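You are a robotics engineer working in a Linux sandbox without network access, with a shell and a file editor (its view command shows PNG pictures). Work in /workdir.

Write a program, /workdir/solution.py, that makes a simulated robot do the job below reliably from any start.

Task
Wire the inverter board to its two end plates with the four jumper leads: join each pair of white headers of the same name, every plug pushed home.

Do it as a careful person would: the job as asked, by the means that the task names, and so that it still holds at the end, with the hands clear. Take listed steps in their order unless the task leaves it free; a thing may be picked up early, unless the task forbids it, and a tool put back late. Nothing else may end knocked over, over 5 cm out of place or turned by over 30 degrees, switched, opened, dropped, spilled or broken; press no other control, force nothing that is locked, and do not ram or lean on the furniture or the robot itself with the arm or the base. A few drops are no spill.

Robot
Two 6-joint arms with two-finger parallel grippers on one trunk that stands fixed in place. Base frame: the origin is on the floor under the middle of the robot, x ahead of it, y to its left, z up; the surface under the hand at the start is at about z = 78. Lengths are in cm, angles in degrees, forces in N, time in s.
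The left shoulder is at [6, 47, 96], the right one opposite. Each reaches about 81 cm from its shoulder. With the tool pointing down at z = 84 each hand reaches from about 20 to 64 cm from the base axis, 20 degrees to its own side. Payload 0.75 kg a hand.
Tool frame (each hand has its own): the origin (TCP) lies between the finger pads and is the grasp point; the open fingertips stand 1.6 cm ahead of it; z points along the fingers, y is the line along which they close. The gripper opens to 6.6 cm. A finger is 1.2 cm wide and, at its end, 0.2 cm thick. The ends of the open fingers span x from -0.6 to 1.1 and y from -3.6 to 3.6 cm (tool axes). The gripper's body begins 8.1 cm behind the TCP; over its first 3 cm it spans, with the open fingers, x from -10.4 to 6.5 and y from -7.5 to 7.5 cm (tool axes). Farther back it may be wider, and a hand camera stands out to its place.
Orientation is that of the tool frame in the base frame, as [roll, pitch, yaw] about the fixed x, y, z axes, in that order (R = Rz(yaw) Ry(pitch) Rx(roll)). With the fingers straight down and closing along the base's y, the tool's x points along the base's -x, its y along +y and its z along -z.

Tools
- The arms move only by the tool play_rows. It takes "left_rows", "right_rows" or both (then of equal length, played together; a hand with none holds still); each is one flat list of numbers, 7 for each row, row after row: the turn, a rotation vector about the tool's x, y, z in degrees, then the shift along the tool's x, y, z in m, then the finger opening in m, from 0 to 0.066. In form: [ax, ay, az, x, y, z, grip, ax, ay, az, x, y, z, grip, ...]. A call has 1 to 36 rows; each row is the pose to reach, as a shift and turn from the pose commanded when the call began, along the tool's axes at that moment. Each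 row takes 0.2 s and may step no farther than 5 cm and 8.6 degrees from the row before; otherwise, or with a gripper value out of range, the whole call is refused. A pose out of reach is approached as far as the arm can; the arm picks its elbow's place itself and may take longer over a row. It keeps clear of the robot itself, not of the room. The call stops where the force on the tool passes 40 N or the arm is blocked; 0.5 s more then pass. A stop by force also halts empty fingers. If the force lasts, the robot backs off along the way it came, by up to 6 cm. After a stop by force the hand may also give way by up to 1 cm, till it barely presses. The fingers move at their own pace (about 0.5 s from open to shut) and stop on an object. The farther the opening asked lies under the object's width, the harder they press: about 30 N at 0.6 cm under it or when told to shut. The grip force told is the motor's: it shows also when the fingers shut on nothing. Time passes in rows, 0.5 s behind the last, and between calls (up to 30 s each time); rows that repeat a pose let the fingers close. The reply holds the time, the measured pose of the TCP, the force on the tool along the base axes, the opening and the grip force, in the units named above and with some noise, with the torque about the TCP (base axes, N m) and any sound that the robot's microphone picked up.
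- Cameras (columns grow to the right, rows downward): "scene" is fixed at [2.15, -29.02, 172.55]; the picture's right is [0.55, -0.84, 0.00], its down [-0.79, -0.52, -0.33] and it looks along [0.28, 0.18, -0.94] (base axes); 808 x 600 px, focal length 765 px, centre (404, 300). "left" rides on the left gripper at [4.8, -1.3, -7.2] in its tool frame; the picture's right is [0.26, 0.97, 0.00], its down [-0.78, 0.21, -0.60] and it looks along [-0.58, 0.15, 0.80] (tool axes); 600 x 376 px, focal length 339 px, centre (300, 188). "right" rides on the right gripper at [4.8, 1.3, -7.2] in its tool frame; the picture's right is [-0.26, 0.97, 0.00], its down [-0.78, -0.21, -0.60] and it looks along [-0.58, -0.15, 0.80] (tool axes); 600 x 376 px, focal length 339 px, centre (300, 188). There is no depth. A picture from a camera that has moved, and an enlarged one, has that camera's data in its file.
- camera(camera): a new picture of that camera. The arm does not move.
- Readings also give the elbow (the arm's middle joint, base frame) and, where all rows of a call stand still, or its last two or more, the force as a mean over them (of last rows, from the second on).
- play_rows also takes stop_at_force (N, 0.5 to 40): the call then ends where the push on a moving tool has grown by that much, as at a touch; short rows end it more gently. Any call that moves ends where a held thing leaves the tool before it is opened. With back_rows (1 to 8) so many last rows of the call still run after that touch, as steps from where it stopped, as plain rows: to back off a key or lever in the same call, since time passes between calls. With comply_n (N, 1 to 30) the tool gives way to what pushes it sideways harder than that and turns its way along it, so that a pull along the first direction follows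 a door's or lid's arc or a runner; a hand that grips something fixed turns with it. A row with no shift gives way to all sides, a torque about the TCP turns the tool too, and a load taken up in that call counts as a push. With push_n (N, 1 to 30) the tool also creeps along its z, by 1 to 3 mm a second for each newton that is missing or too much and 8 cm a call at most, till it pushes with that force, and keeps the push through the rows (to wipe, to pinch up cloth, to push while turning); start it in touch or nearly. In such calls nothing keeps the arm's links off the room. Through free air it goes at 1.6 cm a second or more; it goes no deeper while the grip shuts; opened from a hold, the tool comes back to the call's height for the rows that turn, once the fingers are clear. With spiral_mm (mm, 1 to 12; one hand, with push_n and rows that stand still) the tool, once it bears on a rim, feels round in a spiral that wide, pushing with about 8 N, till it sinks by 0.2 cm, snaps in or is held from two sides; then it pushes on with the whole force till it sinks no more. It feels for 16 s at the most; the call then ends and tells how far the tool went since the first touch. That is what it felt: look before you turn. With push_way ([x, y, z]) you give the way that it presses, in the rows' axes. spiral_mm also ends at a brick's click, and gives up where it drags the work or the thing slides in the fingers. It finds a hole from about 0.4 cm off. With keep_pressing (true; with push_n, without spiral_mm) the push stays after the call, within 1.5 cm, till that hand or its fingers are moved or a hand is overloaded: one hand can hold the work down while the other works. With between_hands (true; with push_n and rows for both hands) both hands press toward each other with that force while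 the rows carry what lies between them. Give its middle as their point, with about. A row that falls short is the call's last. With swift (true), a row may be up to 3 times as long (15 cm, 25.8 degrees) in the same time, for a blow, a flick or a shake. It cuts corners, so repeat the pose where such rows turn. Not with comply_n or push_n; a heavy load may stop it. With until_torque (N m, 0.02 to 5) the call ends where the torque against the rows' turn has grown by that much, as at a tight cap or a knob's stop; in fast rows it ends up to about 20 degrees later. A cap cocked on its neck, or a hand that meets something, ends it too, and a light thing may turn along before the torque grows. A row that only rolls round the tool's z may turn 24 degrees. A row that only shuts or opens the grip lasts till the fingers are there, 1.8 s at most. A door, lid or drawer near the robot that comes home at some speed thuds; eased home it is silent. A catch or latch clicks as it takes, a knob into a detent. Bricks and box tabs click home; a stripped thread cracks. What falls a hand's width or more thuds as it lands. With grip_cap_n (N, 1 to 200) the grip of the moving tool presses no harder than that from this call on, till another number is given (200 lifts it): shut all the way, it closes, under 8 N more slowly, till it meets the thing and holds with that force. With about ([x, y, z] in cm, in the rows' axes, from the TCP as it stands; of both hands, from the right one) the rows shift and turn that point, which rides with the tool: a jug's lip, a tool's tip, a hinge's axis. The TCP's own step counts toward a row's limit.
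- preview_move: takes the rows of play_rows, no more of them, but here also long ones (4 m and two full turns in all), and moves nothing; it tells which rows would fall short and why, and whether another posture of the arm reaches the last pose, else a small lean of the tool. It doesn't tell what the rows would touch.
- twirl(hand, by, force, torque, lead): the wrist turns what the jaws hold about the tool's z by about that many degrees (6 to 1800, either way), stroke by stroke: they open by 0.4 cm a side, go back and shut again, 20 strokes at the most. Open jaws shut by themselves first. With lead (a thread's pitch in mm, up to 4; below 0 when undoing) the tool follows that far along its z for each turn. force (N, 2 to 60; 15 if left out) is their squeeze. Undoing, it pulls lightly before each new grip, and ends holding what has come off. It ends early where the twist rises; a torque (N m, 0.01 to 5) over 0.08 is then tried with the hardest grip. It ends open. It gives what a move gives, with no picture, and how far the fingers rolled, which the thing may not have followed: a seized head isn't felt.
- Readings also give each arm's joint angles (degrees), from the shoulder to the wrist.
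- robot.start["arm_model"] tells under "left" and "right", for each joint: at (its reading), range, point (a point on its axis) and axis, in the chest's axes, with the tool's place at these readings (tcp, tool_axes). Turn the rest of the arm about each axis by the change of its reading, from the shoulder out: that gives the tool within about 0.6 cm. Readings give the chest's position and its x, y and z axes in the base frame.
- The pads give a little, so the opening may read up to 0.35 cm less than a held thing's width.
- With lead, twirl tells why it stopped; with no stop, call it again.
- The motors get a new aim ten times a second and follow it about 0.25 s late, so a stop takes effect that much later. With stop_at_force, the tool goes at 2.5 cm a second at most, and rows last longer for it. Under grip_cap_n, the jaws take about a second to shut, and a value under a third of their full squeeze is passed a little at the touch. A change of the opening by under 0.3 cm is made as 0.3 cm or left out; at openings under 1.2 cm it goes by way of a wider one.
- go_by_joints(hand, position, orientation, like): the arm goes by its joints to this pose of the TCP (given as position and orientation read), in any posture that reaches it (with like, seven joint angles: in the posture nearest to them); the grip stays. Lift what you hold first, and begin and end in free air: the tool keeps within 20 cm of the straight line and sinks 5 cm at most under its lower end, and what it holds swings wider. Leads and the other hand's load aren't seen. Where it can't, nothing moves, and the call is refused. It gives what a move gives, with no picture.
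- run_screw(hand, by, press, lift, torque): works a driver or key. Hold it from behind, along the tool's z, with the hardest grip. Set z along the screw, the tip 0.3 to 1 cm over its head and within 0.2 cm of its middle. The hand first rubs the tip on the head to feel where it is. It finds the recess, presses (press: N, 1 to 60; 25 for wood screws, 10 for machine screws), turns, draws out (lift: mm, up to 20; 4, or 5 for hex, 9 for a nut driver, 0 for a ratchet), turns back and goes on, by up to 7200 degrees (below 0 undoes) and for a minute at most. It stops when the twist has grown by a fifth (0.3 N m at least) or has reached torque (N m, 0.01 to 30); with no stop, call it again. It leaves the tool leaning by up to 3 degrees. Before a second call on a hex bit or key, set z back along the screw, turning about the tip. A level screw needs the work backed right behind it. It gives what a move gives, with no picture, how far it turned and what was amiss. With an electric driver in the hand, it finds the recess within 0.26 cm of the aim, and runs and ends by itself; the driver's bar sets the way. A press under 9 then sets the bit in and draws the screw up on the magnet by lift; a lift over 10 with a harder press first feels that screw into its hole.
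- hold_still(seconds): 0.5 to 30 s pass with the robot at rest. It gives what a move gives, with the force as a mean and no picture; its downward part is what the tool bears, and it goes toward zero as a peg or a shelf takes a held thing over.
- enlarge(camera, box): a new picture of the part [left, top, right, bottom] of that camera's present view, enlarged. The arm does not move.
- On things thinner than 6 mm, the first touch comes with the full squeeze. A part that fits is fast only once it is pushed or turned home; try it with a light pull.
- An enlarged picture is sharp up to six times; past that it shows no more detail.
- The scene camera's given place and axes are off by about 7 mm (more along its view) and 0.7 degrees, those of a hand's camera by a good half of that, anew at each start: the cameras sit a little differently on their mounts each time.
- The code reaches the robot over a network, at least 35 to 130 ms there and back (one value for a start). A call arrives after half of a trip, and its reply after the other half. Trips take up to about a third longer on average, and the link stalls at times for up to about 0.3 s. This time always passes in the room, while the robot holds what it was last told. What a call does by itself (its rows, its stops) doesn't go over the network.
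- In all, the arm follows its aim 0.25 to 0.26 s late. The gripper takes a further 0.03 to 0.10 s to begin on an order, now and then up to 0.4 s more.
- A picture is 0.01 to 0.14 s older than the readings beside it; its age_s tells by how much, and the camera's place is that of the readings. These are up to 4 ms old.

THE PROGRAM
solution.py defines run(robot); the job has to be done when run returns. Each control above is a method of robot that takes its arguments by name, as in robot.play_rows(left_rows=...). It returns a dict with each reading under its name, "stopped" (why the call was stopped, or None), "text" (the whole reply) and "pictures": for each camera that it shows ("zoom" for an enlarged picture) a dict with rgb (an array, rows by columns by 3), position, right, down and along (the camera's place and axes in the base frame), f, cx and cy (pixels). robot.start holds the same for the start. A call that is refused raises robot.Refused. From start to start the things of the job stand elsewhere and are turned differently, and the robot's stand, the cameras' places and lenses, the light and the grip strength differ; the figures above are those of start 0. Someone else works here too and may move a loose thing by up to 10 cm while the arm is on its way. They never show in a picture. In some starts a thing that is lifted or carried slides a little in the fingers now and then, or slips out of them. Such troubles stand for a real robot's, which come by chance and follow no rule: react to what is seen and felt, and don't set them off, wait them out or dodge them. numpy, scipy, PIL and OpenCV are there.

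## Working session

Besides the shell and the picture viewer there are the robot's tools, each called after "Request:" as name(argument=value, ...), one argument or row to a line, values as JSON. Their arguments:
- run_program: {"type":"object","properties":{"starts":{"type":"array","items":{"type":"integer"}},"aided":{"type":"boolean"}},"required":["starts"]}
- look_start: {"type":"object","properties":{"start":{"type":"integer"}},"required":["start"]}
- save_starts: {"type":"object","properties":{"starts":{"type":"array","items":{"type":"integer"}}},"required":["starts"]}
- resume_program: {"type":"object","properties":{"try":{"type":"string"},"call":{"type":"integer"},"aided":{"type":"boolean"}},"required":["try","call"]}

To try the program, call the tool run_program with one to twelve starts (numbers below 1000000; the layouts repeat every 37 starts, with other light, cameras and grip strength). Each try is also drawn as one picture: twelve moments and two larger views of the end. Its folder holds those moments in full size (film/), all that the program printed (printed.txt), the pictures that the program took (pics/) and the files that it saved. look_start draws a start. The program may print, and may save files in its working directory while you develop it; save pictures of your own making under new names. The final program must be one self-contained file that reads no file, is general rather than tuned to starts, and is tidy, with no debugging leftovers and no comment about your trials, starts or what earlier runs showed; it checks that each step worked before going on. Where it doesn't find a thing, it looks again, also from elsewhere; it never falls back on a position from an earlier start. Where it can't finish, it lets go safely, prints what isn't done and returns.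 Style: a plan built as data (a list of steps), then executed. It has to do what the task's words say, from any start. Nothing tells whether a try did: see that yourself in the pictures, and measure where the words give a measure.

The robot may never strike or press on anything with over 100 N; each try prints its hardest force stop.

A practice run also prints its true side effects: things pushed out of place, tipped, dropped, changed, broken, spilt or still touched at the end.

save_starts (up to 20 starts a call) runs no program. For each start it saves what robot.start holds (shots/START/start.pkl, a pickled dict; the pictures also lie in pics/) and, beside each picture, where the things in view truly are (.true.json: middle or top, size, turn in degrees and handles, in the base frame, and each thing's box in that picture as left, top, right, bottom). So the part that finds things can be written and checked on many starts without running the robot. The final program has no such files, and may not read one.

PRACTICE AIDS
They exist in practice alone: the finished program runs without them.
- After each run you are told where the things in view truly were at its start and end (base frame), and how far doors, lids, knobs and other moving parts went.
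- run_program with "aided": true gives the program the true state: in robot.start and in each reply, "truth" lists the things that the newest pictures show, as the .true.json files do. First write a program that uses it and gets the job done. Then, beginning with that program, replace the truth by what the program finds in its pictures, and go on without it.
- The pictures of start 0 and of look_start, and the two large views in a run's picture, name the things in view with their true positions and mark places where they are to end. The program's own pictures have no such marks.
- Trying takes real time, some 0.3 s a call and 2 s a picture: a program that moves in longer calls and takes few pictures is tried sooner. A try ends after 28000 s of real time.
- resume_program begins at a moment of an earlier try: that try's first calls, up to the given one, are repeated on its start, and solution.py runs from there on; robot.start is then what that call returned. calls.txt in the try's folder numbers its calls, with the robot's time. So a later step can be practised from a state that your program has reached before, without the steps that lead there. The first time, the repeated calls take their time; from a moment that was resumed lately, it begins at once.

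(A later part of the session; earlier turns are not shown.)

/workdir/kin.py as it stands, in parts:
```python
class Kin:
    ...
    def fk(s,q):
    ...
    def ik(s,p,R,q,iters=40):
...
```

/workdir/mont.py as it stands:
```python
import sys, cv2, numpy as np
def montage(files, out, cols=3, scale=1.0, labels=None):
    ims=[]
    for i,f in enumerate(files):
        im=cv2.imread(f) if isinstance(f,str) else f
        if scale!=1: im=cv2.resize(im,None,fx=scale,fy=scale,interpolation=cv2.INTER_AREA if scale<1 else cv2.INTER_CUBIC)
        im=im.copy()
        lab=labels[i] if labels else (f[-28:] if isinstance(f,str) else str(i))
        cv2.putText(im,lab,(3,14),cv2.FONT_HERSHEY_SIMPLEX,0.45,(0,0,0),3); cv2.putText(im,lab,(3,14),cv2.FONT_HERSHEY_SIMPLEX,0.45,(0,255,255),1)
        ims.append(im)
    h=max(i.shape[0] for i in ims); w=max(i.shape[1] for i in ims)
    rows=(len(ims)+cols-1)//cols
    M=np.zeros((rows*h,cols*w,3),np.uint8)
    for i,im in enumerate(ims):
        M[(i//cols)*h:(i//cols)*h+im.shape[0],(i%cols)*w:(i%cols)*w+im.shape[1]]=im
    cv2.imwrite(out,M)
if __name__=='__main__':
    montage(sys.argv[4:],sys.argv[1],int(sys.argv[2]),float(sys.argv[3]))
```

```bash
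cd /workdir; cat > an1.py <<'EOF'
exec(open('lib0.py').read()); exec(open('kin.py').read())
import sys
np.set_printoptions(precision=2,suppress=True,linewidth=200,floatmode='fixed')
run=sys.argv[1]; st=pickle.load(open(f'shots/{sys.argv[2]}/start.pkl','rb'))
K=Kin(st,'left')
_,data=pickle.load(open(f'runs/{run}/ident.pkl','rb'))
for tag,q,r in data[:75]:
    qm=np.radians(np.array(r['left_joint angles'])[K.USED])
    p,R,J,_=K.fk(qm); J=J.copy(); J[:3]/=100
    tau=J.T@np.r_[r['left_contact_force'],r['left_ft_torque']]
    print(tag[:5].ljust(5),r['clock'],np.degrees(q-data[0][1])[0].round(2),'cmd-q',np.degrees(q-qm),'tau',tau,'fkerr',p-r['left_position'])
EOF
python3 an1.py 005_start0 0
```

```text
go    2.2 0.0 cmd-q [ 0.17  0.67  0.50 -0.57 -0.14  0.07] tau [ 0.19 -1.85 -1.50 -0.52  0.16  0.03] fkerr [-0.00  0.00  0.02]
still 3.3 0.0 cmd-q [ 0.17  0.57  0.20  0.13 -0.04 -0.23] tau [ 0.37 -2.00 -1.79 -0.53 -0.05  0.08] fkerr [-0.03 -0.04 -0.03]
still 4.3 0.0 cmd-q [ 0.17  0.57  0.10  0.13 -0.04 -0.23] tau [ 0.44 -1.88 -1.65 -0.50 -0.03  0.06] fkerr [-0.04 -0.01 -0.05]
still 5.9 0.0 cmd-q [ 0.17  0.57  0.10  0.13 -0.04 -0.23] tau [ 0.33 -2.18 -1.52 -0.48  0.21  0.07] fkerr [ 0.01 -0.03 -0.03]
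still 8.5 0.0 cmd-q [ 0.17  0.57  0.00  0.13 -0.04 -0.23] tau [-0.02 -1.44 -1.03 -0.33  0.15  0.03] fkerr [ 0.01  0.01 -0.01]
still 13.0 0.0 cmd-q [ 0.17  0.47  0.00  0.23 -0.04 -0.23] tau [ 0.18 -1.61 -0.95 -0.32  0.23  0.01] fkerr [ 0.03 -0.02 -0.01]
still 21.6 0.0 cmd-q [ 0.07  0.47 -0.10  0.23 -0.04 -0.23] tau [-0.21 -0.96 -0.30 -0.11  0.37  0.06] fkerr [-0.03 -0.03  0.05]
sweep 22.4 0.25 cmd-q [ 0.22  0.42 -0.35  0.48  0.21  0.02] tau [-2.15 -0.63  2.57  0.57  1.80 -0.07] fkerr [ 0.01  0.03 -0.04]
sweep 23.1 0.5 cmd-q [ 0.27  0.57 -0.20 -0.07  0.16  0.07] tau [-1.61 -0.68  2.15  0.49  1.54 -0.04] fkerr [ 0.00 -0.02  0.02]
sweep 23.9 0.75 cmd-q [ 0.32  0.62 -0.25  0.08  0.31  0.32] tau [-2.02 -0.49  2.44  0.58  1.67 -0.03] fkerr [ 0.04 -0.02  0.06]
sweep 24.7 1.0 cmd-q [ 0.17  0.67 -0.50  0.33  0.06 -0.33] tau [-1.87 -0.62  2.26  0.54  1.60 -0.02] fkerr [-0.02 -0.01  0.01]
sweep 25.5 1.25 cmd-q [ 0.12  0.72 -0.55  0.38  0.11 -0.08] tau [-1.66 -0.44  2.35  0.58  1.56 -0.04] fkerr [-0.02 -0.03  0.02]
sweep 26.2 1.5 cmd-q [ 0.17  0.57 -0.30 -0.17  0.06  0.17] tau [-1.71 -0.33  2.66  0.64  1.70 -0.08] fkerr [-0.02  0.01 -0.04]
sweep 27.0 1.75 cmd-q [ 0.32  0.72 -0.45  0.08  0.21  0.42] tau [-2.02  0.05  2.88  0.70  1.70 -0.06] fkerr [ 0.00  0.02 -0.03]
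sweep 27.8 2.0 cmd-q [ 0.17  0.57 -0.40  0.33 -0.04 -0.13] tau [-1.81 -0.19  2.65  0.69  1.61 -0.06] fkerr [ 0.03  0.05 -0.06]
sweep 28.6 2.25 cmd-q [ 0.12  0.72 -0.55  0.48  0.21  0.02] tau [-1.57 -0.63  1.47  0.32  1.09 -0.04] fkerr [-0.03 -0.05 -0.05]
sweep 29.4 2.5 cmd-q [ 0.17  0.67 -0.50  0.03  0.16  0.17] tau [-1.73 -0.62  2.33  0.55  1.65 -0.02] fkerr [ 0.00 -0.01 -0.04]
sweep 30.1 2.75 cmd-q [ 0.22  0.82 -0.65  0.18  0.31  0.32] tau [-1.90 -0.52  2.51  0.56  1.79 -0.07] fkerr [-0.02 -0.00  0.01]
sweep 30.9 3.0 cmd-q [ 0.07  0.57 -0.60  0.43  0.06 -0.43] tau [-1.66 -0.54  2.35  0.63  1.63 -0.03] fkerr [ 0.01  0.00 -0.02]
sweep 31.7 2.75 cmd-q [-0.18  0.32 -0.35  0.18 -0.19 -0.68] tau [-0.73 -0.34  1.17  0.40  0.94  0.01] fkerr [-0.00  0.01 -0.03]
sweep 32.5 2.5 cmd-q [ 0.07  0.07 -0.10  0.13 -0.04 -0.63] tau [ 0.84 -0.68 -1.91 -0.45 -0.68  0.11] fkerr [ 0.05  0.03 -0.01]
sweep 33.2 2.25 cmd-q [-0.18 -0.18  0.15  0.28 -0.19 -0.58] tau [ 1.45  0.06 -1.72 -0.30 -1.18  0.08] fkerr [ 0.00 -0.01  0.01]
sweep 34.1 2.0 cmd-q [-0.13 -0.43  0.40  0.03 -0.44 -0.33] tau [ 1.37  0.34 -1.44 -0.25 -0.97  0.07] fkerr [ 0.01 -0.00 -0.02]
sweep 34.9 1.75 cmd-q [-0.18 -0.68  0.65 -0.22 -0.59 -0.08] tau [ 0.78  1.14 -1.58 -0.47 -1.25  0.02] fkerr [ 0.02  0.02 -0.00]
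sweep 35.7 1.5 cmd-q [-0.13 -0.93  0.30 -0.07 -0.44 -0.33] tau [ 2.55  1.74 -2.36 -0.35 -2.34  0.09] fkerr [ 0.05 -0.00 -0.01]
sweep 36.5 1.25 cmd-q [-0.28 -0.98  0.15  0.08 -0.39 -0.48] tau [ 2.32  2.07 -2.30 -0.40 -2.40  0.08] fkerr [ 0.01 -0.03  0.04]
sweep 37.2 1.0 cmd-q [-0.33 -1.03  0.20  0.13 -0.44 -0.73] tau [ 2.73  2.03 -2.37 -0.33 -2.50  0.07] fkerr [-0.03 -0.05  0.03]
sweep 38.0 0.75 cmd-q [-0.18 -1.18  0.25 -0.02 -0.49 -0.68] tau [ 2.43  1.86 -2.19 -0.31 -2.25  0.11] fkerr [-0.00  0.03 -0.03]
sweep 38.8 0.5 cmd-q [-0.13 -1.13  0.40  0.03 -0.44 -0.73] tau [ 2.41  2.05 -2.52 -0.44 -2.52  0.08] fkerr [0.03 0.02 0.00]
sweep 39.5 0.25 cmd-q [-0.18 -1.18  0.45 -0.22 -0.49 -0.18] tau [ 2.56  1.86 -2.51 -0.52 -2.41  0.02] fkerr [-0.06 -0.02 -0.07]
sweep 40.3 0.0 cmd-q [-0.23 -1.13  0.50 -0.17 -0.64 -0.33] tau [ 1.98  2.24 -1.68 -0.17 -2.02  0.09] fkerr [0.01 0.03 0.02]
sweep 41.1 -0.25 cmd-q [-0.18 -1.08  0.35  0.08 -0.49 -0.58] tau [ 2.92  2.01 -2.59 -0.44 -2.57  0.07] fkerr [0.04 0.01 0.04]
sweep 41.9 -0.5 cmd-q [-0.33 -1.03  0.30  0.03 -0.54 -0.73] tau [ 2.15  2.05 -2.31 -0.45 -2.27  0.05] fkerr [-0.01  0.01 -0.01]
sweep 42.7 -0.75 cmd-q [-0.18 -0.98  0.45 -0.22 -0.59 -0.08] tau [ 2.60  2.74 -1.81 -0.33 -2.41 -0.01] fkerr [ 0.03  0.01 -0.00]
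sweep 43.4 -1.0 cmd-q [-0.23 -0.93  0.30 -0.07 -0.44 -0.23] tau [ 2.03  1.94 -2.40 -0.38 -2.28  0.14] fkerr [-0.01 -0.05  0.02]
sweep 44.2 -1.25 cmd-q [-0.28 -0.88  0.25 -0.12 -0.49 -0.38] tau [ 2.76  1.70 -2.61 -0.45 -2.41  0.10] fkerr [0.01 0.02 0.01]
sweep 45.0 -1.5 cmd-q [-0.23 -0.93  0.30 -0.17 -0.44 -0.63] tau [ 2.13  2.06 -2.38 -0.43 -2.30  0.10] fkerr [-0.00  0.01  0.01]
sweep 45.8 -1.75 cmd-q [-0.18 -0.78  0.15 -0.12 -0.29 -0.08] tau [ 2.35  1.79 -2.41 -0.47 -2.25  0.05] fkerr [-0.00 -0.02 -0.02]
sweep 46.6 -2.0 cmd-q [-0.13 -0.83  0.20 -0.27 -0.34 -0.33] tau [ 2.60  2.21 -2.30 -0.36 -2.41  0.08] fkerr [-0.01  0.03 -0.03]
sweep 47.4 -2.25 cmd-q [-0.08 -0.78  0.15 -0.12 -0.09 -0.58] tau [ 2.14  2.21 -2.01 -0.30 -2.12  0.09] fkerr [ 0.02 -0.06 -0.00]
sweep 48.1 -2.5 cmd-q [-0.23 -0.93  0.20 -0.17 -0.34 -0.13] tau [ 2.48  2.50 -1.54 -0.12 -2.39  0.07] fkerr [0.03 0.01 0.00]
sweep 48.9 -2.75 cmd-q [-0.08 -0.78  0.15 -0.02 -0.19 -0.18] tau [ 1.87  1.74 -2.46 -0.52 -2.10  0.08] fkerr [-0.01 -0.05  0.06]
sweep 49.7 -3.0 cmd-q [-0.23 -0.73  0.10 -0.27 -0.24 -0.43] tau [ 2.53  2.22 -2.14 -0.32 -2.29  0.11] fkerr [-0.03 -0.06  0.00]
sweep 50.5 -2.75 cmd-q [ 0.02 -0.48 -0.15 -0.02  0.01 -0.18] tau [ 1.58  1.99 -1.21 -0.20 -1.75  0.01] fkerr [-0.02 -0.06 -0.01]
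sweep 51.2 -2.5 cmd-q [ 0.17 -0.23 -0.40  0.33  0.16 -0.43] tau [ 0.56  0.51 -1.17 -0.21 -1.21  0.06] fkerr [ 0.03 -0.03  0.01]
sweep 52.0 -2.25 cmd-q [ 0.22  0.02 -0.65  0.58  0.21 -0.18] tau [-0.80  1.18  1.62  0.57  0.17  0.02] fkerr [ 0.04 -0.01 -0.00]
sweep 52.8 -2.0 cmd-q [ 0.17  0.27 -0.60  0.43  0.16 -0.43] tau [-1.60  0.58  2.28  0.53  0.95 -0.08] fkerr [ 0.03  0.02 -0.01]
sweep 53.6 -1.75 cmd-q [ 0.22  0.52 -0.85  0.68  0.31 -0.38] tau [-1.95  0.17  2.14  0.45  1.13 -0.09] fkerr [ 0.03  0.02 -0.00]
sweep 54.4 -1.5 cmd-q [ 0.27  0.67 -0.60  0.43  0.46 -0.33] tau [-2.07 -0.37  2.78  0.66  1.72 -0.07] fkerr [-0.01 -0.07  0.04]
sweep 55.2 -1.25 cmd-q [ 0.22  0.62 -0.65  0.38  0.31 -0.18] tau [-2.01 -0.78  2.33  0.53  1.67 -0.06] fkerr [-0.04 -0.02 -0.06]
sweep 56.0 -1.0 cmd-q [ 0.27  0.57 -0.50  0.23  0.16  0.07] tau [-1.65 -0.44  2.37  0.57  1.47 -0.05] fkerr [-0.01  0.02 -0.07]
sweep 56.8 -0.75 cmd-q [ 0.12  0.72 -0.75  0.48  0.21  0.02] tau [-1.73 -0.66  1.67  0.35  1.23 -0.05] fkerr [-0.01  0.01 -0.05]
sweep 57.6 -0.5 cmd-q [ 0.27  0.77 -0.80  0.53  0.36 -0.53] tau [-1.97 -0.25  2.47  0.57  1.52 -0.07] fkerr [0.03 0.02 0.04]
sweep 58.4 -0.25 cmd-q [ 0.32  0.72 -0.75  0.48  0.31 -0.38] tau [-2.18 -0.41  2.40  0.47  1.63 -0.10] fkerr [ 0.02 -0.00 -0.04]
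sweep 59.2 0.0 cmd-q [ 0.17  0.57 -0.70  0.53  0.16 -0.23] tau [-2.01 -0.88  2.01  0.39  1.56 -0.07] fkerr [ 0.01 -0.00 -0.04]
still 60.3 0.0 cmd-q [ 0.17  0.57 -0.70  0.53  0.06 -0.23] tau [-1.58 -0.75  2.23  0.56  1.57 -0.04] fkerr [ 0.02  0.05 -0.04]
still 61.4 0.0 cmd-q [ 0.17  0.57 -0.60  0.53  0.06 -0.23] tau [-1.33 -0.36  2.03  0.48  1.26 -0.09] fkerr [0.03 0.01 0.02]
still 62.9 0.0 cmd-q [ 0.17  0.57 -0.60  0.53  0.06 -0.23] tau [-1.63 -0.78  1.82  0.39  1.45 -0.04] fkerr [0.02 0.03 0.01]
still 65.5 0.0 cmd-q [ 0.17  0.47 -0.50  0.53  0.06 -0.33] tau [-0.60 -0.75  1.23  0.29  0.88 -0.06] fkerr [ 0.05  0.02 -0.01]
still 70.1 0.0 cmd-q [ 0.07  0.47 -0.40  0.53  0.06 -0.33] tau [-0.57 -0.69  1.01  0.20  0.83 -0.09] fkerr [-0.02 -0.07  0.04]
still 78.6 0.0 cmd-q [ 0.07  0.37 -0.40  0.53 -0.04 -0.33] tau [-0.78 -0.83  0.71  0.10  0.83 -0.05] fkerr [-0.00  0.00  0.01]
rand  80.0 0.15 cmd-q [ 0.22  0.21  0.27  0.36 -0.28 -0.19] tau [ 0.66 -1.26 -1.62 -0.60 -0.16 -0.01] fkerr [ 0.04 -0.00  0.04]
rand  81.4 1.56 cmd-q [ 0.13  0.41 -0.34 -0.19 -0.28 -0.08] tau [-1.40 -0.16  2.38  0.89  1.83  0.14] fkerr [-0.01 -0.06 -0.03]
rand  82.8 -2.79 cmd-q [ 0.08 -0.99 -0.39  0.25 -0.09 -0.51] tau [-0.63  2.86  2.11  0.69  0.03 -0.04] fkerr [ 0.00 -0.01 -0.03]
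rand  84.1 0.49 cmd-q [-0.14  0.52 -0.15  0.17 -0.23 -0.41] tau [ 0.04 -1.05 -1.30 -0.59 -0.25 -0.05] fkerr [ 0.02 -0.02 -0.02]
rand  85.5 1.08 cmd-q [ 0.05 -0.52 -0.59 -0.27 -0.08 -0.26] tau [-0.10  3.05  1.99  0.96 -0.29  0.08] fkerr [-0.01 -0.03  0.03]
rand  86.9 -1.21 cmd-q [-0.04 -0.58 -0.29  0.18  0.02 -0.10] tau [ 0.88  1.83  0.05  0.13 -1.26 -0.04] fkerr [0.01 0.01 0.00]
rand  88.3 -0.78 cmd-q [ 0.08 -0.48 -0.06  0.22 -0.25 -0.01] tau [ 1.67  1.50 -1.83 -0.54 -1.63 -0.12] fkerr [-0.03 -0.06  0.00]
rand  89.6 1.62 cmd-q [ 0.18  0.61 -0.58  0.06  0.21 -0.18] tau [-1.84 -0.47  2.26  0.64  1.52  0.01] fkerr [ 0.05 -0.01 -0.02]
rand  91.0 2.16 cmd-q [ 0.13  0.65 -0.47 -0.22 -0.44 -0.34] tau [-1.46 -1.15  1.59  0.52  1.92  0.07] fkerr [ 0.01  0.01 -0.06]
rand  92.4 -1.55 cmd-q [-0.18 -0.45 -0.38  0.27 -0.36 -0.52] tau [ 1.44  2.32 -0.75 -0.14 -1.39 -0.03] fkerr [-0.05 -0.01 -0.06]
rand  93.8 -0.52 cmd-q [ 0.15 -0.83  0.09 -0.16  0.26 -0.04] tau [ 1.89  2.00 -2.35 -0.44 -2.70  0.08] fkerr [-0.04 -0.04  0.01]
rand  95.1 1.9 cmd-q [-0.23  0.66 -0.34 -0.21 -0.17 -0.01] tau [-1.42 -0.83  1.94  0.68  1.58  0.08] fkerr [ 0.00 -0.04 -0.04]
rand  96.5 1.2 cmd-q [-0.23 -0.77  0.09  0.25 -0.33 -0.21] tau [ 2.26  1.90 -2.38 -0.59 -2.36 -0.02] fkerr [-0.01 -0.02 -0.03]
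rand  97.9 0.06 cmd-q [-0.27  0.77 -0.57  0.27  0.01 -0.44] tau [-1.99 -0.78  2.26  0.46  1.68 -0.08] fkerr [-0.03 -0.05  0.04]
```

```bash
cd /workdir; cat > an2.py <<'EOF'
exec(open('lib0.py').read()); exec(open('kin.py').read())
import sys, json
np.set_printoptions(precision=0,suppress=True,linewidth=200,floatmode='fixed')
st=pickle.load(open(f'shots/0/start.pkl','rb'))
Ks={h:Kin(st,h) for h in ['left','right']}
def tool(d,u,a):
    a=np.radians(a); z=-np.cos(a)*u+np.sin(a)*d; x=np.sin(a)*u+np.cos(a)*d
    return np.c_[x,np.cross(z,x),z]
def solve(K,p,R):
    best=None
    sgn=1 if K.pt[0][1]>0 else -1
    w=p-20*R[:,2]; az=np.arctan2(w[1]-K.pt[0][1],w[0]-K.pt[0][0])*K.ax[0][2]
    for q4 in (0,1,-1):
      for q6 in (-2,0,2):
        q,e=K.ik(p,R,np.array([az,0.3,1.3,q4,1.2,q6]))
        q[5]=(q[5]+np.pi)%(2*np.pi)-np.pi
        m=np.min(np.minimum(q-K.rng[:,0],K.rng[:,1]-q))
        if e<0.01 and (best is None or m>best[1]+1e-3) and q[4]>0: best=(q,m)
        if best is not None and best[1]>0: return best
    return best
Z=np.array([0,0,1.])
for s in range(0,37,3):
    t=json.load(open(f'shots/{s}/pics/000_scene.true.json'))['things']
    print('start',s)
    for x in t:
        if x['name']!='white jumper plug': continue
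        y=np.radians(x['yaw']-90); d=np.array([np.cos(y),np.sin(y),0])
        out=[]
        for h in Ks:
            r=solve(Ks[h],np.array(x['centre'])+Z*1.2,tool(d,Z,33))
            out.append(h[0]+': '+('-' if r is None else f"{np.degrees(r[0])} m={np.degrees(r[1]):.0f}"))
        print('  ',x['centre'][:2],x['yaw'],*[o.ljust(48) for o in out])
for hx in (39,47,55):
  for hy in (28,18,8,-2,-10,-20,-32):
    out=[]
    for h in Ks:
        r=solve(Ks[h],np.array([hx-1,hy,82.]),tool(-Z,np.array([-1.,0,0]),33))
        out.append(h[0]+': '+('-' if r is None else f"{np.degrees(r[0])} m={np.degrees(r[1]):.0f}"))
    print(hx,hy,*[o.ljust(48) for o in out])
EOF
python3 an2.py
```

```text
start 0
   [27.5, 13.7] -176.0 l: [ 63.  43.  82. -12.  86. -19.] m=27          r: [ 66.  53.  63.  25.  37. 135.] m=17         
   [29.1, -7.2] 4.0 l: [ 63.  42.  84.  30.  26. 133.] m=28          r: [ 66.  55.  59. -15.  96. -25.] m=15         
   [28.7, -24.5] -167.0 l: -                                             r: [ 25.  16. 137.  63.  37.  48.] m=41         
   [33.6, -44.9] 13.0 l: -                                             r: [ 27.  17. 136. -47.  47. -38.] m=42         
   [29.8, 9.6] -177.0 l: [ 63.  52.  65. -13.  94. -21.] m=18          r: [ 62.  48.  74.  31.  34. 127.] m=22         
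   [31.0, -11.4] 3.0 l: [ 63.  51.  67.  24.  34. 139.] m=19          r: [ 62.  49.  71. -16.  89. -26.] m=21         
   [30.0, -19.7] -167.0 l: -                                             r: [ 32.  20. 129.  62.  36.  56.] m=49         
   [34.8, -40.1] 13.0 l: -                                             r: [ 34.  21. 128. -40.  52. -38.] m=49         
start 3
   [29.0, 21.6] -180.0 l: [ 58.  34. 101. -18.  75. -23.] m=36          r: -                                            
   [29.1, 0.6] 0.0 l: [ 57.  33. 103.  49.  23. 105.] m=37          r: -                                            
   [26.9, -12.5] -164.0 l: -                                             r: [ 45.  23. 123.  63.  32.  65.] m=47         
   [32.7, -32.6] 16.0 l: -                                             r: [ 46.  24. 122. -34.  58. -35.] m=46         
   [36.3, 24.9] 173.0 l: [ 49.  35.  99. -25.  71. -35.] m=35          r: -                                            
   [33.7, 4.1] -7.0 l: [ 48.  34. 100.  50.  33.  91.] m=36          r: -                                            
   [31.4, -7.6] 175.0 l: -                                             r: [ 49.  27. 115.  62.  21.  89.] m=43         
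   [29.3, -28.4] -6.0 l: -                                             r: [ 50.  28. 113. -19.  69. -22.] m=42         
start 6
   [38.6, 14.2] 179.0 l: [ 53.  53.  63. -19.  91. -33.] m=17          r: [ 57.  70.  29.  21.  54. 140.] m=0          
   [37.7, -6.7] -3.0 l: [ 53.  51.  67.  33.  41. 119.] m=19          r: [ 58.  75.  17. -17. 116. -33.] m=-5         
   [40.6, -16.4] -167.0 l: -                                             r: [ 28.  33. 103.  48.  45.  70.] m=37         
   [45.4, -36.8] 13.0 l: -                                             r: [ 29.  33. 102. -37.  61. -50.] m=37         
   [38.4, 19.9] -167.0 l: [ 47.  47.  75. -16.  88. -25.] m=23          r: -                                            
   [42.3, -0.6] 11.0 l: [ 47.  45.  79.  33.  32. 123.] m=25          r: -                                            
   [39.3, -2.7] -171.0 l: -                                             r: [44. 42. 85. 43. 41. 95.] m=28               
   [42.5, -23.4] 9.0 l: -                                             r: [ 45.  42.  84. -27.  77. -43.] m=28         
start 9
   [26.5, 20.4] -175.0 l: [ 60.  34. 100. -14.  76. -18.] m=36          r: [ 69.  75.  18.  16.  58. 149.] m=-5         
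   [28.4, -0.5] 5.0 l: [ 60.  33. 102.  45.  19. 115.] m=37          r: -                                            
   [27.3, -5.0] 179.0 l: -                                             r: [ 56.  27. 115.  62.  20.  91.] m=43         
   [27.0, -26.0] -1.0 l: -                                             r: [ 56.  28. 113. -18.  69. -21.] m=42         
   [29.5, 20.7] -171.0 l: [ 56.  37.  96. -14.  78. -19.] m=33          r: -                                            
   [32.7, -0.1] 9.0 l: [ 55.  36.  98.  41.  21. 119.] m=34          r: -                                            
   [32.0, -12.3] -164.0 l: -                                             r: [ 40.  28. 114.  55.  37.  69.] m=42         
   [37.7, -32.5] 16.0 l: -                                             r: [ 41.  28. 113. -35.  59. -41.] m=42         
start 12
   [38.1, 28.3] -175.0 l: [ 42.  36.  97. -23.  74. -31.] m=34          r: -                                            
   [39.9, 7.4] 5.0 l: [41. 35. 99. 49. 30. 97.] m=35                r: -                                            
   [37.7, -9.1] -146.0 l: -                                             r: [37. 40. 88. 40. 57. 69.] m=30               
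   [49.3, -26.5] 34.0 l: -                                             r: [ 38.  40.  88. -39.  61. -64.] m=30         
   [41.8, 29.3] -176.0 l: [ 38.  39.  91. -25.  75. -36.] m=31          r: -                                            
   [43.4, 8.4] 4.0 l: [37. 38. 93. 46. 35. 96.] m=32                r: -                                            
   [38.6, 0.8] 173.0 l: -                                             r: [ 50.  42.  85.  37.  30. 118.] m=28         
   [36.0, -20.0] -7.0 l: -                                             r: [ 50.  43.  83. -17.  83. -26.] m=27         
start 15
   [29.0, 24.8] 172.0 l: [ 57.  29. 110. -23.  68. -27.] m=41          r: -                                            
   [25.9, 4.1] -8.0 l: [ 56.  28. 112.  59.  25.  87.] m=42          r: -                                            
   [29.2, -5.4] -154.0 l: -                                             r: [ 49.  33. 103.  49.  42.  76.] m=37         
   [37.5, -24.6] 20.0 l: -                                             r: [ 50.  34. 101. -31.  66. -42.] m=36         
   [31.5, 29.4] 177.0 l: [ 49.  28. 114. -25.  66. -29.] m=42          r: -                                            
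   [30.5, 8.4] -3.0 l: [ 48.  27. 115.  61.  26.  81.] m=43          r: -                                            
   [28.8, 3.9] -172.0 l: [ 66.  66.  37.  -9. 109. -17.] m=4           r: [ 59.  40.  90.  42.  31. 108.] m=30         
   [29.1, -17.0] -5.0 l: [ 66.  63.  43.  21.  47. 140.] m=7           r: [ 60.  40.  88. -14.  82. -20.] m=30         
start 18
   [38.1, 32.8] 173.0 l: [ 39.  30. 109. -31.  64. -38.] m=40          r: -                                            
   [35.4, 12.0] -7.0 l: [ 38.  29. 111.  55.  35.  76.] m=41          r: -                                            
   [39.0, 2.1] -176.0 l: -                                             r: [ 49.  46.  77.  38.  39. 109.] m=24         
   [40.3, -18.8] 4.0 l: -                                             r: [ 49.  47.  75. -23.  84. -37.] m=23         
   [42.1, 32.3] 173.0 l: [ 36.  34. 100. -31.  66. -43.] m=36          r: -                                            
   [39.4, 11.5] -7.0 l: [ 35.  34. 102.  50.  39.  80.] m=36          r: -                                            
   [43.1, 2.1] -174.0 l: -                                             r: [ 45.  52.  65.  35.  47. 108.] m=18         
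   [45.4, -18.8] 6.0 l: -                                             r: [ 46.  53.  62. -25.  87. -44.] m=17         
start 21
   [31.0, 24.4] -176.0 l: [ 52.  33. 103. -18.  73. -24.] m=37          r: -                                            
   [32.6, 3.5] 4.0 l: [ 52.  32. 104.  51.  23. 101.] m=38          r: -                                            
   [35.0, -9.3] -173.0 l: -                                             r: [ 42.  30. 107.  53.  34.  82.] m=40         
   [36.9, -30.2] 5.0 l: -                                             r: [ 43.  31. 107. -28.  67. -35.] m=39         
   [34.2, 22.5] -171.0 l: [ 50.  39.  92. -17.  79. -24.] m=31          r: -                                            
   [37.5, 1.8] 9.0 l: [ 49.  38.  94.  42.  26. 114.] m=32          r: -                                            
   [34.9, -4.8] -177.0 l: -                                             r: [ 47.  34. 101.  50.  31.  93.] m=36         
   [35.8, -25.8] 3.0 l: -                                             r: [ 48.  35. 100. -24.  72. -32.] m=35         
start 24
   [37.5, 16.9] 151.0 l: [ 56.  40.  88. -31.  71. -47.] m=30          r: [  64.   74.   21.   -2.   52. -176.] m=-4   
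   [22.4, 3.1] -66.0 l: [56. 40. 88. 37. 63. 60.] m=30                r: [ 64.  77.  14.  23. 113.  45.] m=-7         
   [26.2, -17.9] -164.0 l: -                                             r: [ 39.  18. 132.  66.  33.  55.] m=46         
   [32.1, -38.0] 16.0 l: -                                             r: [ 40.  19. 131. -39.  52. -35.] m=47         
   [31.1, 13.3] -165.0 l: [ 58.  48.  72.  -9.  92. -15.] m=22          r: [ 61.  59.  50.  30.  50. 120.] m=11         
   [32.1, -7.4] -7.0 l: [ 58.  47.  75.  35.  37. 116.] m=23          r: [ 61.  60.  49. -12. 102. -21.] m=10         
   [33.6, -13.0] -173.0 l: -                                             r: [ 39.  27. 116.  59.  33.  72.] m=43         
   [36.3, -33.8] 7.0 l: -                                             r: [ 40.  27. 114. -31.  62. -36.] m=43         
start 27
   [26.1, 19.4] 178.0 l: [ 63.  34. 100. -16.  76. -21.] m=36          r: [ 70.  65.  38.  13.  46. 156.] m=5          
   [25.5, -1.6] -2.0 l: [ 62.  34. 102.  47.  22. 109.] m=36          r: [ 71.  69.  31. -10. 112. -19.] m=1          
   [30.0, -10.0] -149.0 l: -                                             r: [ 43.  30. 107.  48.  46.  67.] m=40         
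   [33.8, 23.5] 168.0 l: [ 53.  34. 102. -26.  70. -34.] m=36          r: -                                            
   [29.4, 3.0] -12.0 l: [ 52.  33. 103.  52.  32.  88.] m=37          r: -                                            
   [25.7, 3.4] -161.0 l: [ 67.  64.  40.  -3. 109.  -4.] m=6           r: [60. 38. 91. 45. 36. 97.] m=32               
   [32.3, -16.5] 18.0 l: [ 67.  61.  46.   4.  40. 172.] m=3           r: [ 61.  39.  90. -24.  76. -36.] m=31         
start 30
   [31.0, 20.1] -180.0 l: [ 57.  37.  94. -18.  77. -25.] m=33          r: -                                            
   [30.2, -0.8] -5.0 l: [ 56.  36.  96.  46.  29. 103.] m=34          r: -                                            
   [36.0, -18.5] -154.0 l: -                                             r: [ 28.  30. 110.  46.  49.  59.] m=40         
   [45.1, -37.4] 26.0 l: -                                             r: [ 29.  30. 110. -44.  52. -55.] m=40         
   [30.9, 14.9] -178.0 l: [ 60.  44.  80. -15.  86. -23.] m=26          r: [ 64.  58.  51.  22.  43. 139.] m=12         
   [31.2, -6.1] 0.0 l: [ 59.  43.  83.  34.  30. 123.] m=27          r: [ 64.  61.  47. -14. 102. -25.] m=9          
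   [38.4, -14.8] 178.0 l: -                                             r: [ 34.  28. 112.  57.  32.  78.] m=42         
   [37.5, -35.8] -2.0 l: -                                             r: [ 35.  29. 112. -29.  64. -35.] m=41         
start 33
   [31.1, 28.4] -179.0 l: [ 49.  29. 111. -22.  68. -26.] m=41          r: -                                            
   [31.5, 7.4] 1.0 l: [ 49.  28. 113.  60.  24.  87.] m=42          r: -                                            
   [30.5, -2.9] -147.0 l: -                                             r: [49. 39. 91. 44. 49. 77.] m=31               
   [42.2, -20.2] 34.0 l: -                                             r: [ 50.  39.  90. -35.  65. -55.] m=31         
   [40.7, 31.2] 167.0 l: [ 39.  32. 104. -33.  64. -43.] m=38          r: -                                            
   [35.9, 10.8] -13.0 l: [ 38.  32. 105.  51.  39.  76.] m=38          r: -                                            
   [35.2, 3.9] -180.0 l: -                                             r: [ 54.  44.  82.  37.  33. 116.] m=26         
   [35.5, -17.0] 2.0 l: [ 61.  77.  13.  16.  60. 149.] m=-7          r: [ 55.  45.  79. -19.  84. -31.] m=25         
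start 36
   [32.1, 17.7] -175.0 l: [ 56.  42.  85. -15.  83. -23.] m=28          r: [ 63.  73.  23.  20.  57. 141.] m=-3         
   [33.8, -3.2] 5.0 l: [ 56.  41.  88.  36.  27. 122.] m=29          r: -                                            
   [35.3, -11.9] 177.0 l: -                                             r: [ 40.  27. 115.  61.  27.  81.] m=43         
   [34.3, -32.8] -3.0 l: -                                             r: [ 41.  28. 113. -26.  66. -30.] m=42         
   [39.3, 13.5] 165.0 l: [ 55.  51.  67. -25.  85. -43.] m=19          r: [ 59.  64.  41.  13.  44. 157.] m=6          
   [34.0, -6.8] -15.0 l: [ 55.  50.  69.  36.  45. 107.] m=20          r: [ 59.  67.  34.  -9. 110. -17.] m=3          
   [37.5, -6.5] 174.0 l: -                                             r: [ 44.  33. 102.  51.  27.  98.] m=37         
   [35.4, -27.3] -6.0 l: -                                             r: [ 45.  34. 100. -21.  73. -28.] m=36         
39 28 l: [  51.   21.  143. -119.   48.  164.] m=11    r: -                                            
39 18 l: [ 62.  28. 125. -98.  49. 148.] m=27          r: -                                            
39 8 l: [ 69.  37. 104. -82.  52. 132.] m=33          r: [ 75.  63.  50. -63.  65. 102.] m=7          
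39 -2 l: [ 73.  51.  75. -70.  59. 115.] m=19          r: [ 71.  45.  88. -74.  56. 122.] m=25         
39 -10 l: [ 75.  69.  37. -60.  69.  96.] m=1           r: [ 68.  35. 108. -85.  51. 135.] m=35         
39 -20 l: -                                             r: [  61.   26.  129. -102.   48.  151.] m=24   
39 -32 l: -                                             r: [  45.   19.  149. -129.   49.  170.] m=5    
47 28 l: [  39.   26.  131. -126.   41.  158.] m=17    r: -                                            
47 18 l: [  51.   32.  115. -103.   42.  141.] m=34    r: -                                            
47 8 l: [ 59.  42.  94. -84.  46. 124.] m=28          r: [ 67.  73.  30. -59.  64.  88.] m=-3         
47 -2 l: [ 65.  56.  64. -69.  54. 105.] m=14          r: [ 63.  50.  77. -75.  51. 113.] m=20         
47 -10 l: -                                             r: [ 58.  40.  99. -88.  45. 127.] m=30         
47 -20 l: -                                             r: [  49.   31.  119. -107.   42.  145.] m=30   
47 -32 l: -                                             r: [  33.   24.  137. -136.   41.  164.] m=11   
55 28 l: [  31.   32.  117. -127.   33.  150.] m=25    r: -                                            
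55 18 l: [  43.   38.  102. -102.   36.  131.] m=32    r: -                                            
55 8 l: [ 51.  48.  80. -81.  41. 112.] m=22          r: -                                            
55 -2 l: [ 57.  66.  44. -63.  53.  90.] m=4           r: [ 55.  57.  61. -70.  47. 100.] m=13         
55 -10 l: -                                             r: [ 50.  46.  85. -85.  40. 116.] m=24         
55 -20 l: -                                             r: [  41.   37.  105. -106.   35.  135.] m=33   
55 -32 l: -                                             r: [  26.   30.  121. -137.   32.  157.] m=18   
```

```bash
cd /workdir; cat > lib0.py <<'EOF'
import numpy as np, cv2, pickle, time, os
from scipy.spatial.transform import Rotation as Rot
np.set_printoptions(precision=2,suppress=True,linewidth=200)
def rpy(o): return Rot.from_euler('xyz', o, degrees=True).as_matrix()
def unit(v): v=np.asarray(v,float); return v/np.linalg.norm(v)
def rot(axis,deg): return Rot.from_rotvec(unit(axis)*np.radians(deg)).as_matrix()
def rvec(R): return np.degrees(Rot.from_matrix(R).as_rotvec())
DOWN=np.diag([-1.,1.,-1.]); X,Y,Z=np.eye(3)
def tool(d,u,a):
    a=np.radians(a); z=-np.cos(a)*u+np.sin(a)*d; x=np.sin(a)*u+np.cos(a)*d
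    return np.c_[x,np.cross(z,x),z]
def project(pic,P):
    d=np.asarray(P,float)-pic['position']
    z=d@pic['along']
    return np.stack([pic['cx']+pic['f']*(d@pic['right'])/z, pic['cy']+pic['f']*(d@pic['down'])/z],-1)
class Bot:
    def __init__(s,robot):
        s.r=robot; s.last=robot.start; s.grip={h:min(0.066,robot.start[h+'_grip_width']/100) for h in ('left','right')}; s.log=[]
        s.cmd={h:s.pose(h) for h in ('left','right')}
    def pose(s,h): return np.array(s.last[h+'_position']), rpy(s.last[h+'_orientation'])
    def keep(s,rep,tag=''):
        if 'left_position' in rep: s.last=rep
        s.log.append((tag,rep)); return rep
    def move(s,h,p,R,step=3.0,turn=7.0,grip=None,hold=0,quiet=False,**kw):
        p=np.array(p,float); p0,R0=s.cmd[h]
        if grip is not None: s.grip[h]=grip
        d=R0.T@(p-p0); rv=rvec(R0.T@R)
        n=max(1,int(np.ceil(max(np.linalg.norm(d)/step,np.linalg.norm(rv)/turn))))
        out=[]
        for i in list(range(1,n+1))+[n]*hold: out+=list(rv*i/n)+list(d*i/n/100)+[s.grip[h]]
        rep=s.r.play_rows(**{h+'_rows':[float(x) for x in out]},**kw)
        s.keep(rep,'move'); q,Q=s.pose(h)
        s.cmd[h]=(p,R) if not rep['stopped'] and 'push_n' not in kw else (q,Q)
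        if not quiet: print('move',h,p,'err',q-p,rvec(Q@R.T),'F',rep[h+'_contact_force'],'w',rep[h+'_grip_width'],rep[h+'_grasp_force'],rep['stopped'],'t',rep['clock'])
        return rep
    def cam(s,c,tag=''): return s.keep(s.r.camera(camera=c),tag)['pictures'][c]
    def zoom(s,c,box,tag=''): return s.keep(s.r.enlarge(camera=c,box=[float(b) for b in box]),tag)['pictures']['zoom']
    def zoomat(s,c,u,k,tag=''):
        W,H=(808,600) if c=='scene' else (600,376)
        w,h=W/k,H/k; x=np.clip(u[0]-w/2,0,W-w); y=np.clip(u[1]-h/2,0,H-h)
        return s.zoom(c,[x,y,x+w,y+h],tag)
    def save(s,name='log.pkl'): pickle.dump(s.log,open(name,'wb'))
EOF
cat > exp.py <<'EOF'
def run(robot):
    b=Bot(robot); h='left'
    b.move('right',[28,-45,105],DOWN)
    b.move('left',[28,25,105],DOWN)
    for x in (310,400,490):
        b.zoom('scene',[x,160+(x-310)*0.55,x+135,260+(x-310)*0.55],'scene')
    P=np.array([29.8,9.6,78.45])
    def view(P,R,dist,ks=(5,),tag=''):
        b.move(h,P-R[:,2]*dist,R,hold=2)
        p=b.cam(h,tag+'_full')
        for k in ks: b.zoomat(h,project(p,P),k,tag)
    view(P,tool(Y,Z,33),3.0,(4,),'plug')
    view(P,tool(Y,Z,0),3.0,(4,),'plug')
    view(P,tool(Y,Z,-20),3.0,(4,),'plug')
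    view(P,tool(unit([-1,1,0]),Z,-10),3.0,(4,),'plug')
    view(P,tool(-X,Z,-35),3.0,(4,),'plug')
    view(P,tool(-X,Z,0),3.0,(4,),'plug')
    view(P,tool(-X,Z,30),3.0,(4,),'plug')
    view(P,tool(-Y,Z,0),3.0,(4,),'plug')
    view(P,tool(-Y,Z,-25),3.0,(4,),'plug')
    b.move(h,[30,5,90],DOWN)
    for hy in (4.3,0.6,-5.0):
        H=np.array([40.5,hy,80.3])
        view(H,tool(-X,Z,10),6,(2,5),'head')
        view(H,tool(-X,Z,-25),4,(2,5),'head')
        view(H+Z*1.5,tool(-X,Z,-50),3.5,(2,4),'head')
    b.move(h,[30,5,90],tool(-X,Z,-50))
    for g in (0.03,0.011,0.0):
        b.move(h,[30,5,90],tool(-X,Z,-50),grip=g,hold=4)
        b.cam(h,'finger'); b.zoomat(h,[300,160],2.5,'finger')
    b.save()
EOF
cat lib0.py kin.py exp.py > solution.py
```

```text
(no output)
```

Request:
run_program(
  starts=[0],
)

```text
start 0: the program ran to its end; ended at 59 s after 79 calls; force stops 0; side effects: none; picture: runs/006_start0/film.png
truly, at the start (base frame, cm): jumper lead middle [28.3, 3.2, 78.2]; white jumper plug middle [27.5, 13.7, 78.4], turned -176.0 degrees; white jumper plug middle [29.1, -7.2, 78.4], turned 4.0 degrees; jumper lead middle [31.2, -34.7, 78.2]; white jumper plug middle [28.7, -24.5, 78.4], turned -167.0 degrees; white jumper plug middle [33.6, -44.9, 78.4], turned 13.0 degrees; jumper lead middle [30.4, -0.9, 78.2]; white jumper plug middle [29.8, 9.6, 78.4], turned -177.0 degrees; white jumper plug middle [31.0, -11.4, 78.4], turned 3.0 degrees; jumper lead middle [32.4, -29.9, 78.2]; white jumper plug middle [30.0, -19.7, 78.4], turned -167.0 degrees; white jumper plug middle [34.8, -40.1, 78.4], turned 13.0 degrees; wiring chart middle [53.1, -3.5, 84.2], turned -90.0 degrees; fan plate of the leaning inverter of the left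 stac middle [61.4, 1.1, 79.8], turned -90.0 degrees; ink pad middle [59.0, 13.8, 78.8], turned -90.0 degrees; fan rotor of the leaning inverter of the left stac middle [62.7, 1.1, 80.4], turned to 0.0 degrees (shut 0.0, open 360.0)
truly, at the end (base frame, cm): jumper lead middle [28.3, 3.2, 78.2]; white jumper plug middle [29.1, -7.2, 78.4], turned 4.0 degrees; jumper lead middle [31.2, -34.7, 78.2]; white jumper plug middle [28.7, -24.5, 78.4], turned -167.0 degrees; white jumper plug middle [33.6, -44.9, 78.4], turned 13.0 degrees; jumper lead middle [30.4, -0.9, 78.2]; white jumper plug middle [31.0, -11.4, 78.4], turned 3.0 degrees; jumper lead middle [32.4, -29.9, 78.2]; white jumper plug middle [30.0, -19.7, 78.4], turned -167.0 degrees; white jumper plug middle [34.8, -40.1, 78.4], turned 13.0 degrees; wiring chart middle [53.1, -3.5, 84.2], turned -90.0 degrees; ink pad middle [59.0, 13.8, 78.8], turned -90.0 degrees; fan plate of the leaning inverter of the left stac middle [61.4, 1.1, 79.8], turned -90.0 degrees; fan rotor of the leaning inverter of the left stac middle [62.7, 1.1, 80.4], turned to 0.0 degrees (shut 0.0, open 360.0); terminal knob middle [58.5, -12.6, 79.1], turned -90.0 degrees; black battery cable middle [64.8, 3.7, 81.1]
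truly, parts that move: fan rotor of the leaning inverter of the left stac turns from 0 (shut) to 360 (open) degrees: 0 at the start, 0 to 0 on the way, 0 at the end; red rocker switch of the inverter in work turns from -11 (shut) to 11 (open) degrees: -11 at the start, -11 to -11 on the way, -11 at the end
.6  81.45] err [-0.04 -0.07 -0.52] [0.7 0.  0.2] F [7.6, -12.4, -4.5] w 6.6 0.1 None t 9.9
move left [29.8  10.63 81.27] err [-0.12  0.01 -0.46] [ 0.3   0.56 -0.2 ] F [6.8, -8.7, -5.4] w 6.6 0.2 None t 11.6
move left [29.43  9.97 81.4 ] err [ 0.17 -0.01  0.35] [-0.42 -0.28  0.18] F [-5.1, 7.5, 2.6] w 6.6 0.0 None t 14.1
move left [28.08  9.6  80.91] err [0.11 0.11 0.36] [-0.49 -0.3  -0.15] F [-1.5, 7.5, 3.4] w 6.6 0.1 None t 16.9
move left [29.8   9.6  81.45] err [-0.13  0.    0.33] [-0.4 -0.4 -0.2] F [-6.2, 10.0, 1.0] w 6.6 0.0 None t 19.0
move left [31.3   9.6  81.05] err [-0.01 -0.02  0.33] [-0.35 -0.4   0.3 ] F [-9.4, 10.4, 3.2] w 6.6 0.0 None t 21.1
move left [29.8   9.6  81.45] err [-0.12  0.12 -0.49] [0.4 0.5 0.1] F [2.9, -3.9, -6.0] w 6.6 0.0 None t 25.0
move left [29.8   8.33 81.17] err [ 0.16 -0.04  0.29] [-0.5  -0.46  0.09] F [-6.8, 14.8, 1.8] w 6.6 0.1 None t 26.9
move left [30.  5. 90.] err [-0.17  0.21 -1.1 ] [ 1.1  0.5 -0.1] F [1.6, -2.8, -7.4] w 6.6 0.1 None t 30.5
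move left [41.54  4.3  86.21] err [-0.03  0.07  0.37] [-0.29 -0.3   0.35] F [-15.2, 17.4, -1.9] w 6.6 0.1 None t 32.5
move left [38.81  4.3  83.93] err [-0.11  0.21 -0.85] [0.73 0.6  0.13] F [8.4, -14.6, -5.2] w 6.6 0.1 None t 34.9
move left [37.82  4.3  84.05] err [ 0.09 -0.13  0.22] [-0.64 -0.01  0.23] F [2.6, -3.5, 1.4] w 6.6 0.0 None t 36.9
move left [41.54  0.6  86.21] err [-0.17  0.26  0.3 ] [-0.19 -2.7   0.23] F [-6.1, 5.5, 1.9] w 6.6 0.1 None t 39.5
move left [38.81  0.6  83.93] err [-0.07  0.38 -1.24] [ 0.89 -2.1  -0.06] F [3.3, -5.5, -6.0] w 6.6 0.1 None t 41.9
move left [37.82  0.6  84.05] err [-0.03  0.06  0.06] [-0.54 -2.5   0.2 ] F [2.0, -4.4, 1.4] w 6.6 0.0 None t 43.9
move left [41.54 -5.   86.21] err [-1.    1.56 -0.14] [ -0.26 -17.1    0.31] F [-1.5, 2.1, 1.5] w 6.6 0.0 None t 46.5
move left [38.81 -5.   83.93] err [-0.23  1.94 -2.28] [  0.92 -16.2    0.06] F [5.0, -14.7, -5.4] w 6.6 0.1 None t 48.9
move left [37.82 -5.   84.05] err [-0.05  1.4  -1.06] [ -0.83 -16.71   0.09] F [0.9, 1.1, 4.8] w 6.6 0.1 None t 50.9
move left [30.  5. 90.] err [-1.53  1.64 -4.51] [  0.44 -16.91  -0.26] F [1.8, -10.9, -8.1] w 6.6 0.1 None t 52.7
move left [30.  5. 90.] err [-1.55  1.72 -4.45] [  0.49 -16.91  -0.18] F [1.1, -9.4, -8.1] w 2.99 0.1 None t 54.5
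move left [30.  5. 90.] err [-1.55  1.73 -4.42] [  0.44 -16.91  -0.26] F [1.0, -6.2, -7.0] w 1.09 0.0 None t 56.4
move left [30.  5. 90.] err [-1.55  1.74 -4.4 ] [  0.44 -16.91  -0.26] F [0.7, -7.9, -7.4] w 0.0 23.6 None t 58.4
```

```bash
cd /workdir; cat > show.py <<'EOF'
import sys,pickle,cv2
from mont import montage
def pics(run,tag=None):
    log=pickle.load(open(f'runs/{run}/log.pkl','rb')); out=[]
    for i,(t,r) in enumerate(log):
        if isinstance(r,dict) and r.get('pictures') and (tag is None or t in tag.split(',')):
            for c,p in r['pictures'].items(): out.append((i,t,p))
    return out
if __name__=='__main__':
    L=pics(sys.argv[1],None if sys.argv[2]=='all' else sys.argv[2])
    if len(sys.argv)>5: L=eval('L['+sys.argv[5]+']')
    montage([p['rgb'][:,:,::-1].copy() for _,_,p in L],'tmp/m1.png',int(sys.argv[3]),float(sys.argv[4]),[f'{i} {t}' for i,t,_ in L])
EOF
python3 show.py 006_start0 plug 3 1; cp tmp/m1.png tmp/m2.png; python3 show.py 006_start0 head,finger 3 1 "[0,1,2,3,4,5,10,11,18,20,21,23][0]:0" 2>/dev/null; python3 - <<'EOF'
from show import *
L=pics('006_start0','head,finger'); L=[L[i] for i in [0,1,2,3,4,5,10,11,18,20,21,23]]
montage([p['rgb'][:,:,::-1].copy() for _,_,p in L],'tmp/m1.png',3,1,[f'{i} {t}' for i,t,_ in L])
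EOF
```

```text
(no output)
```

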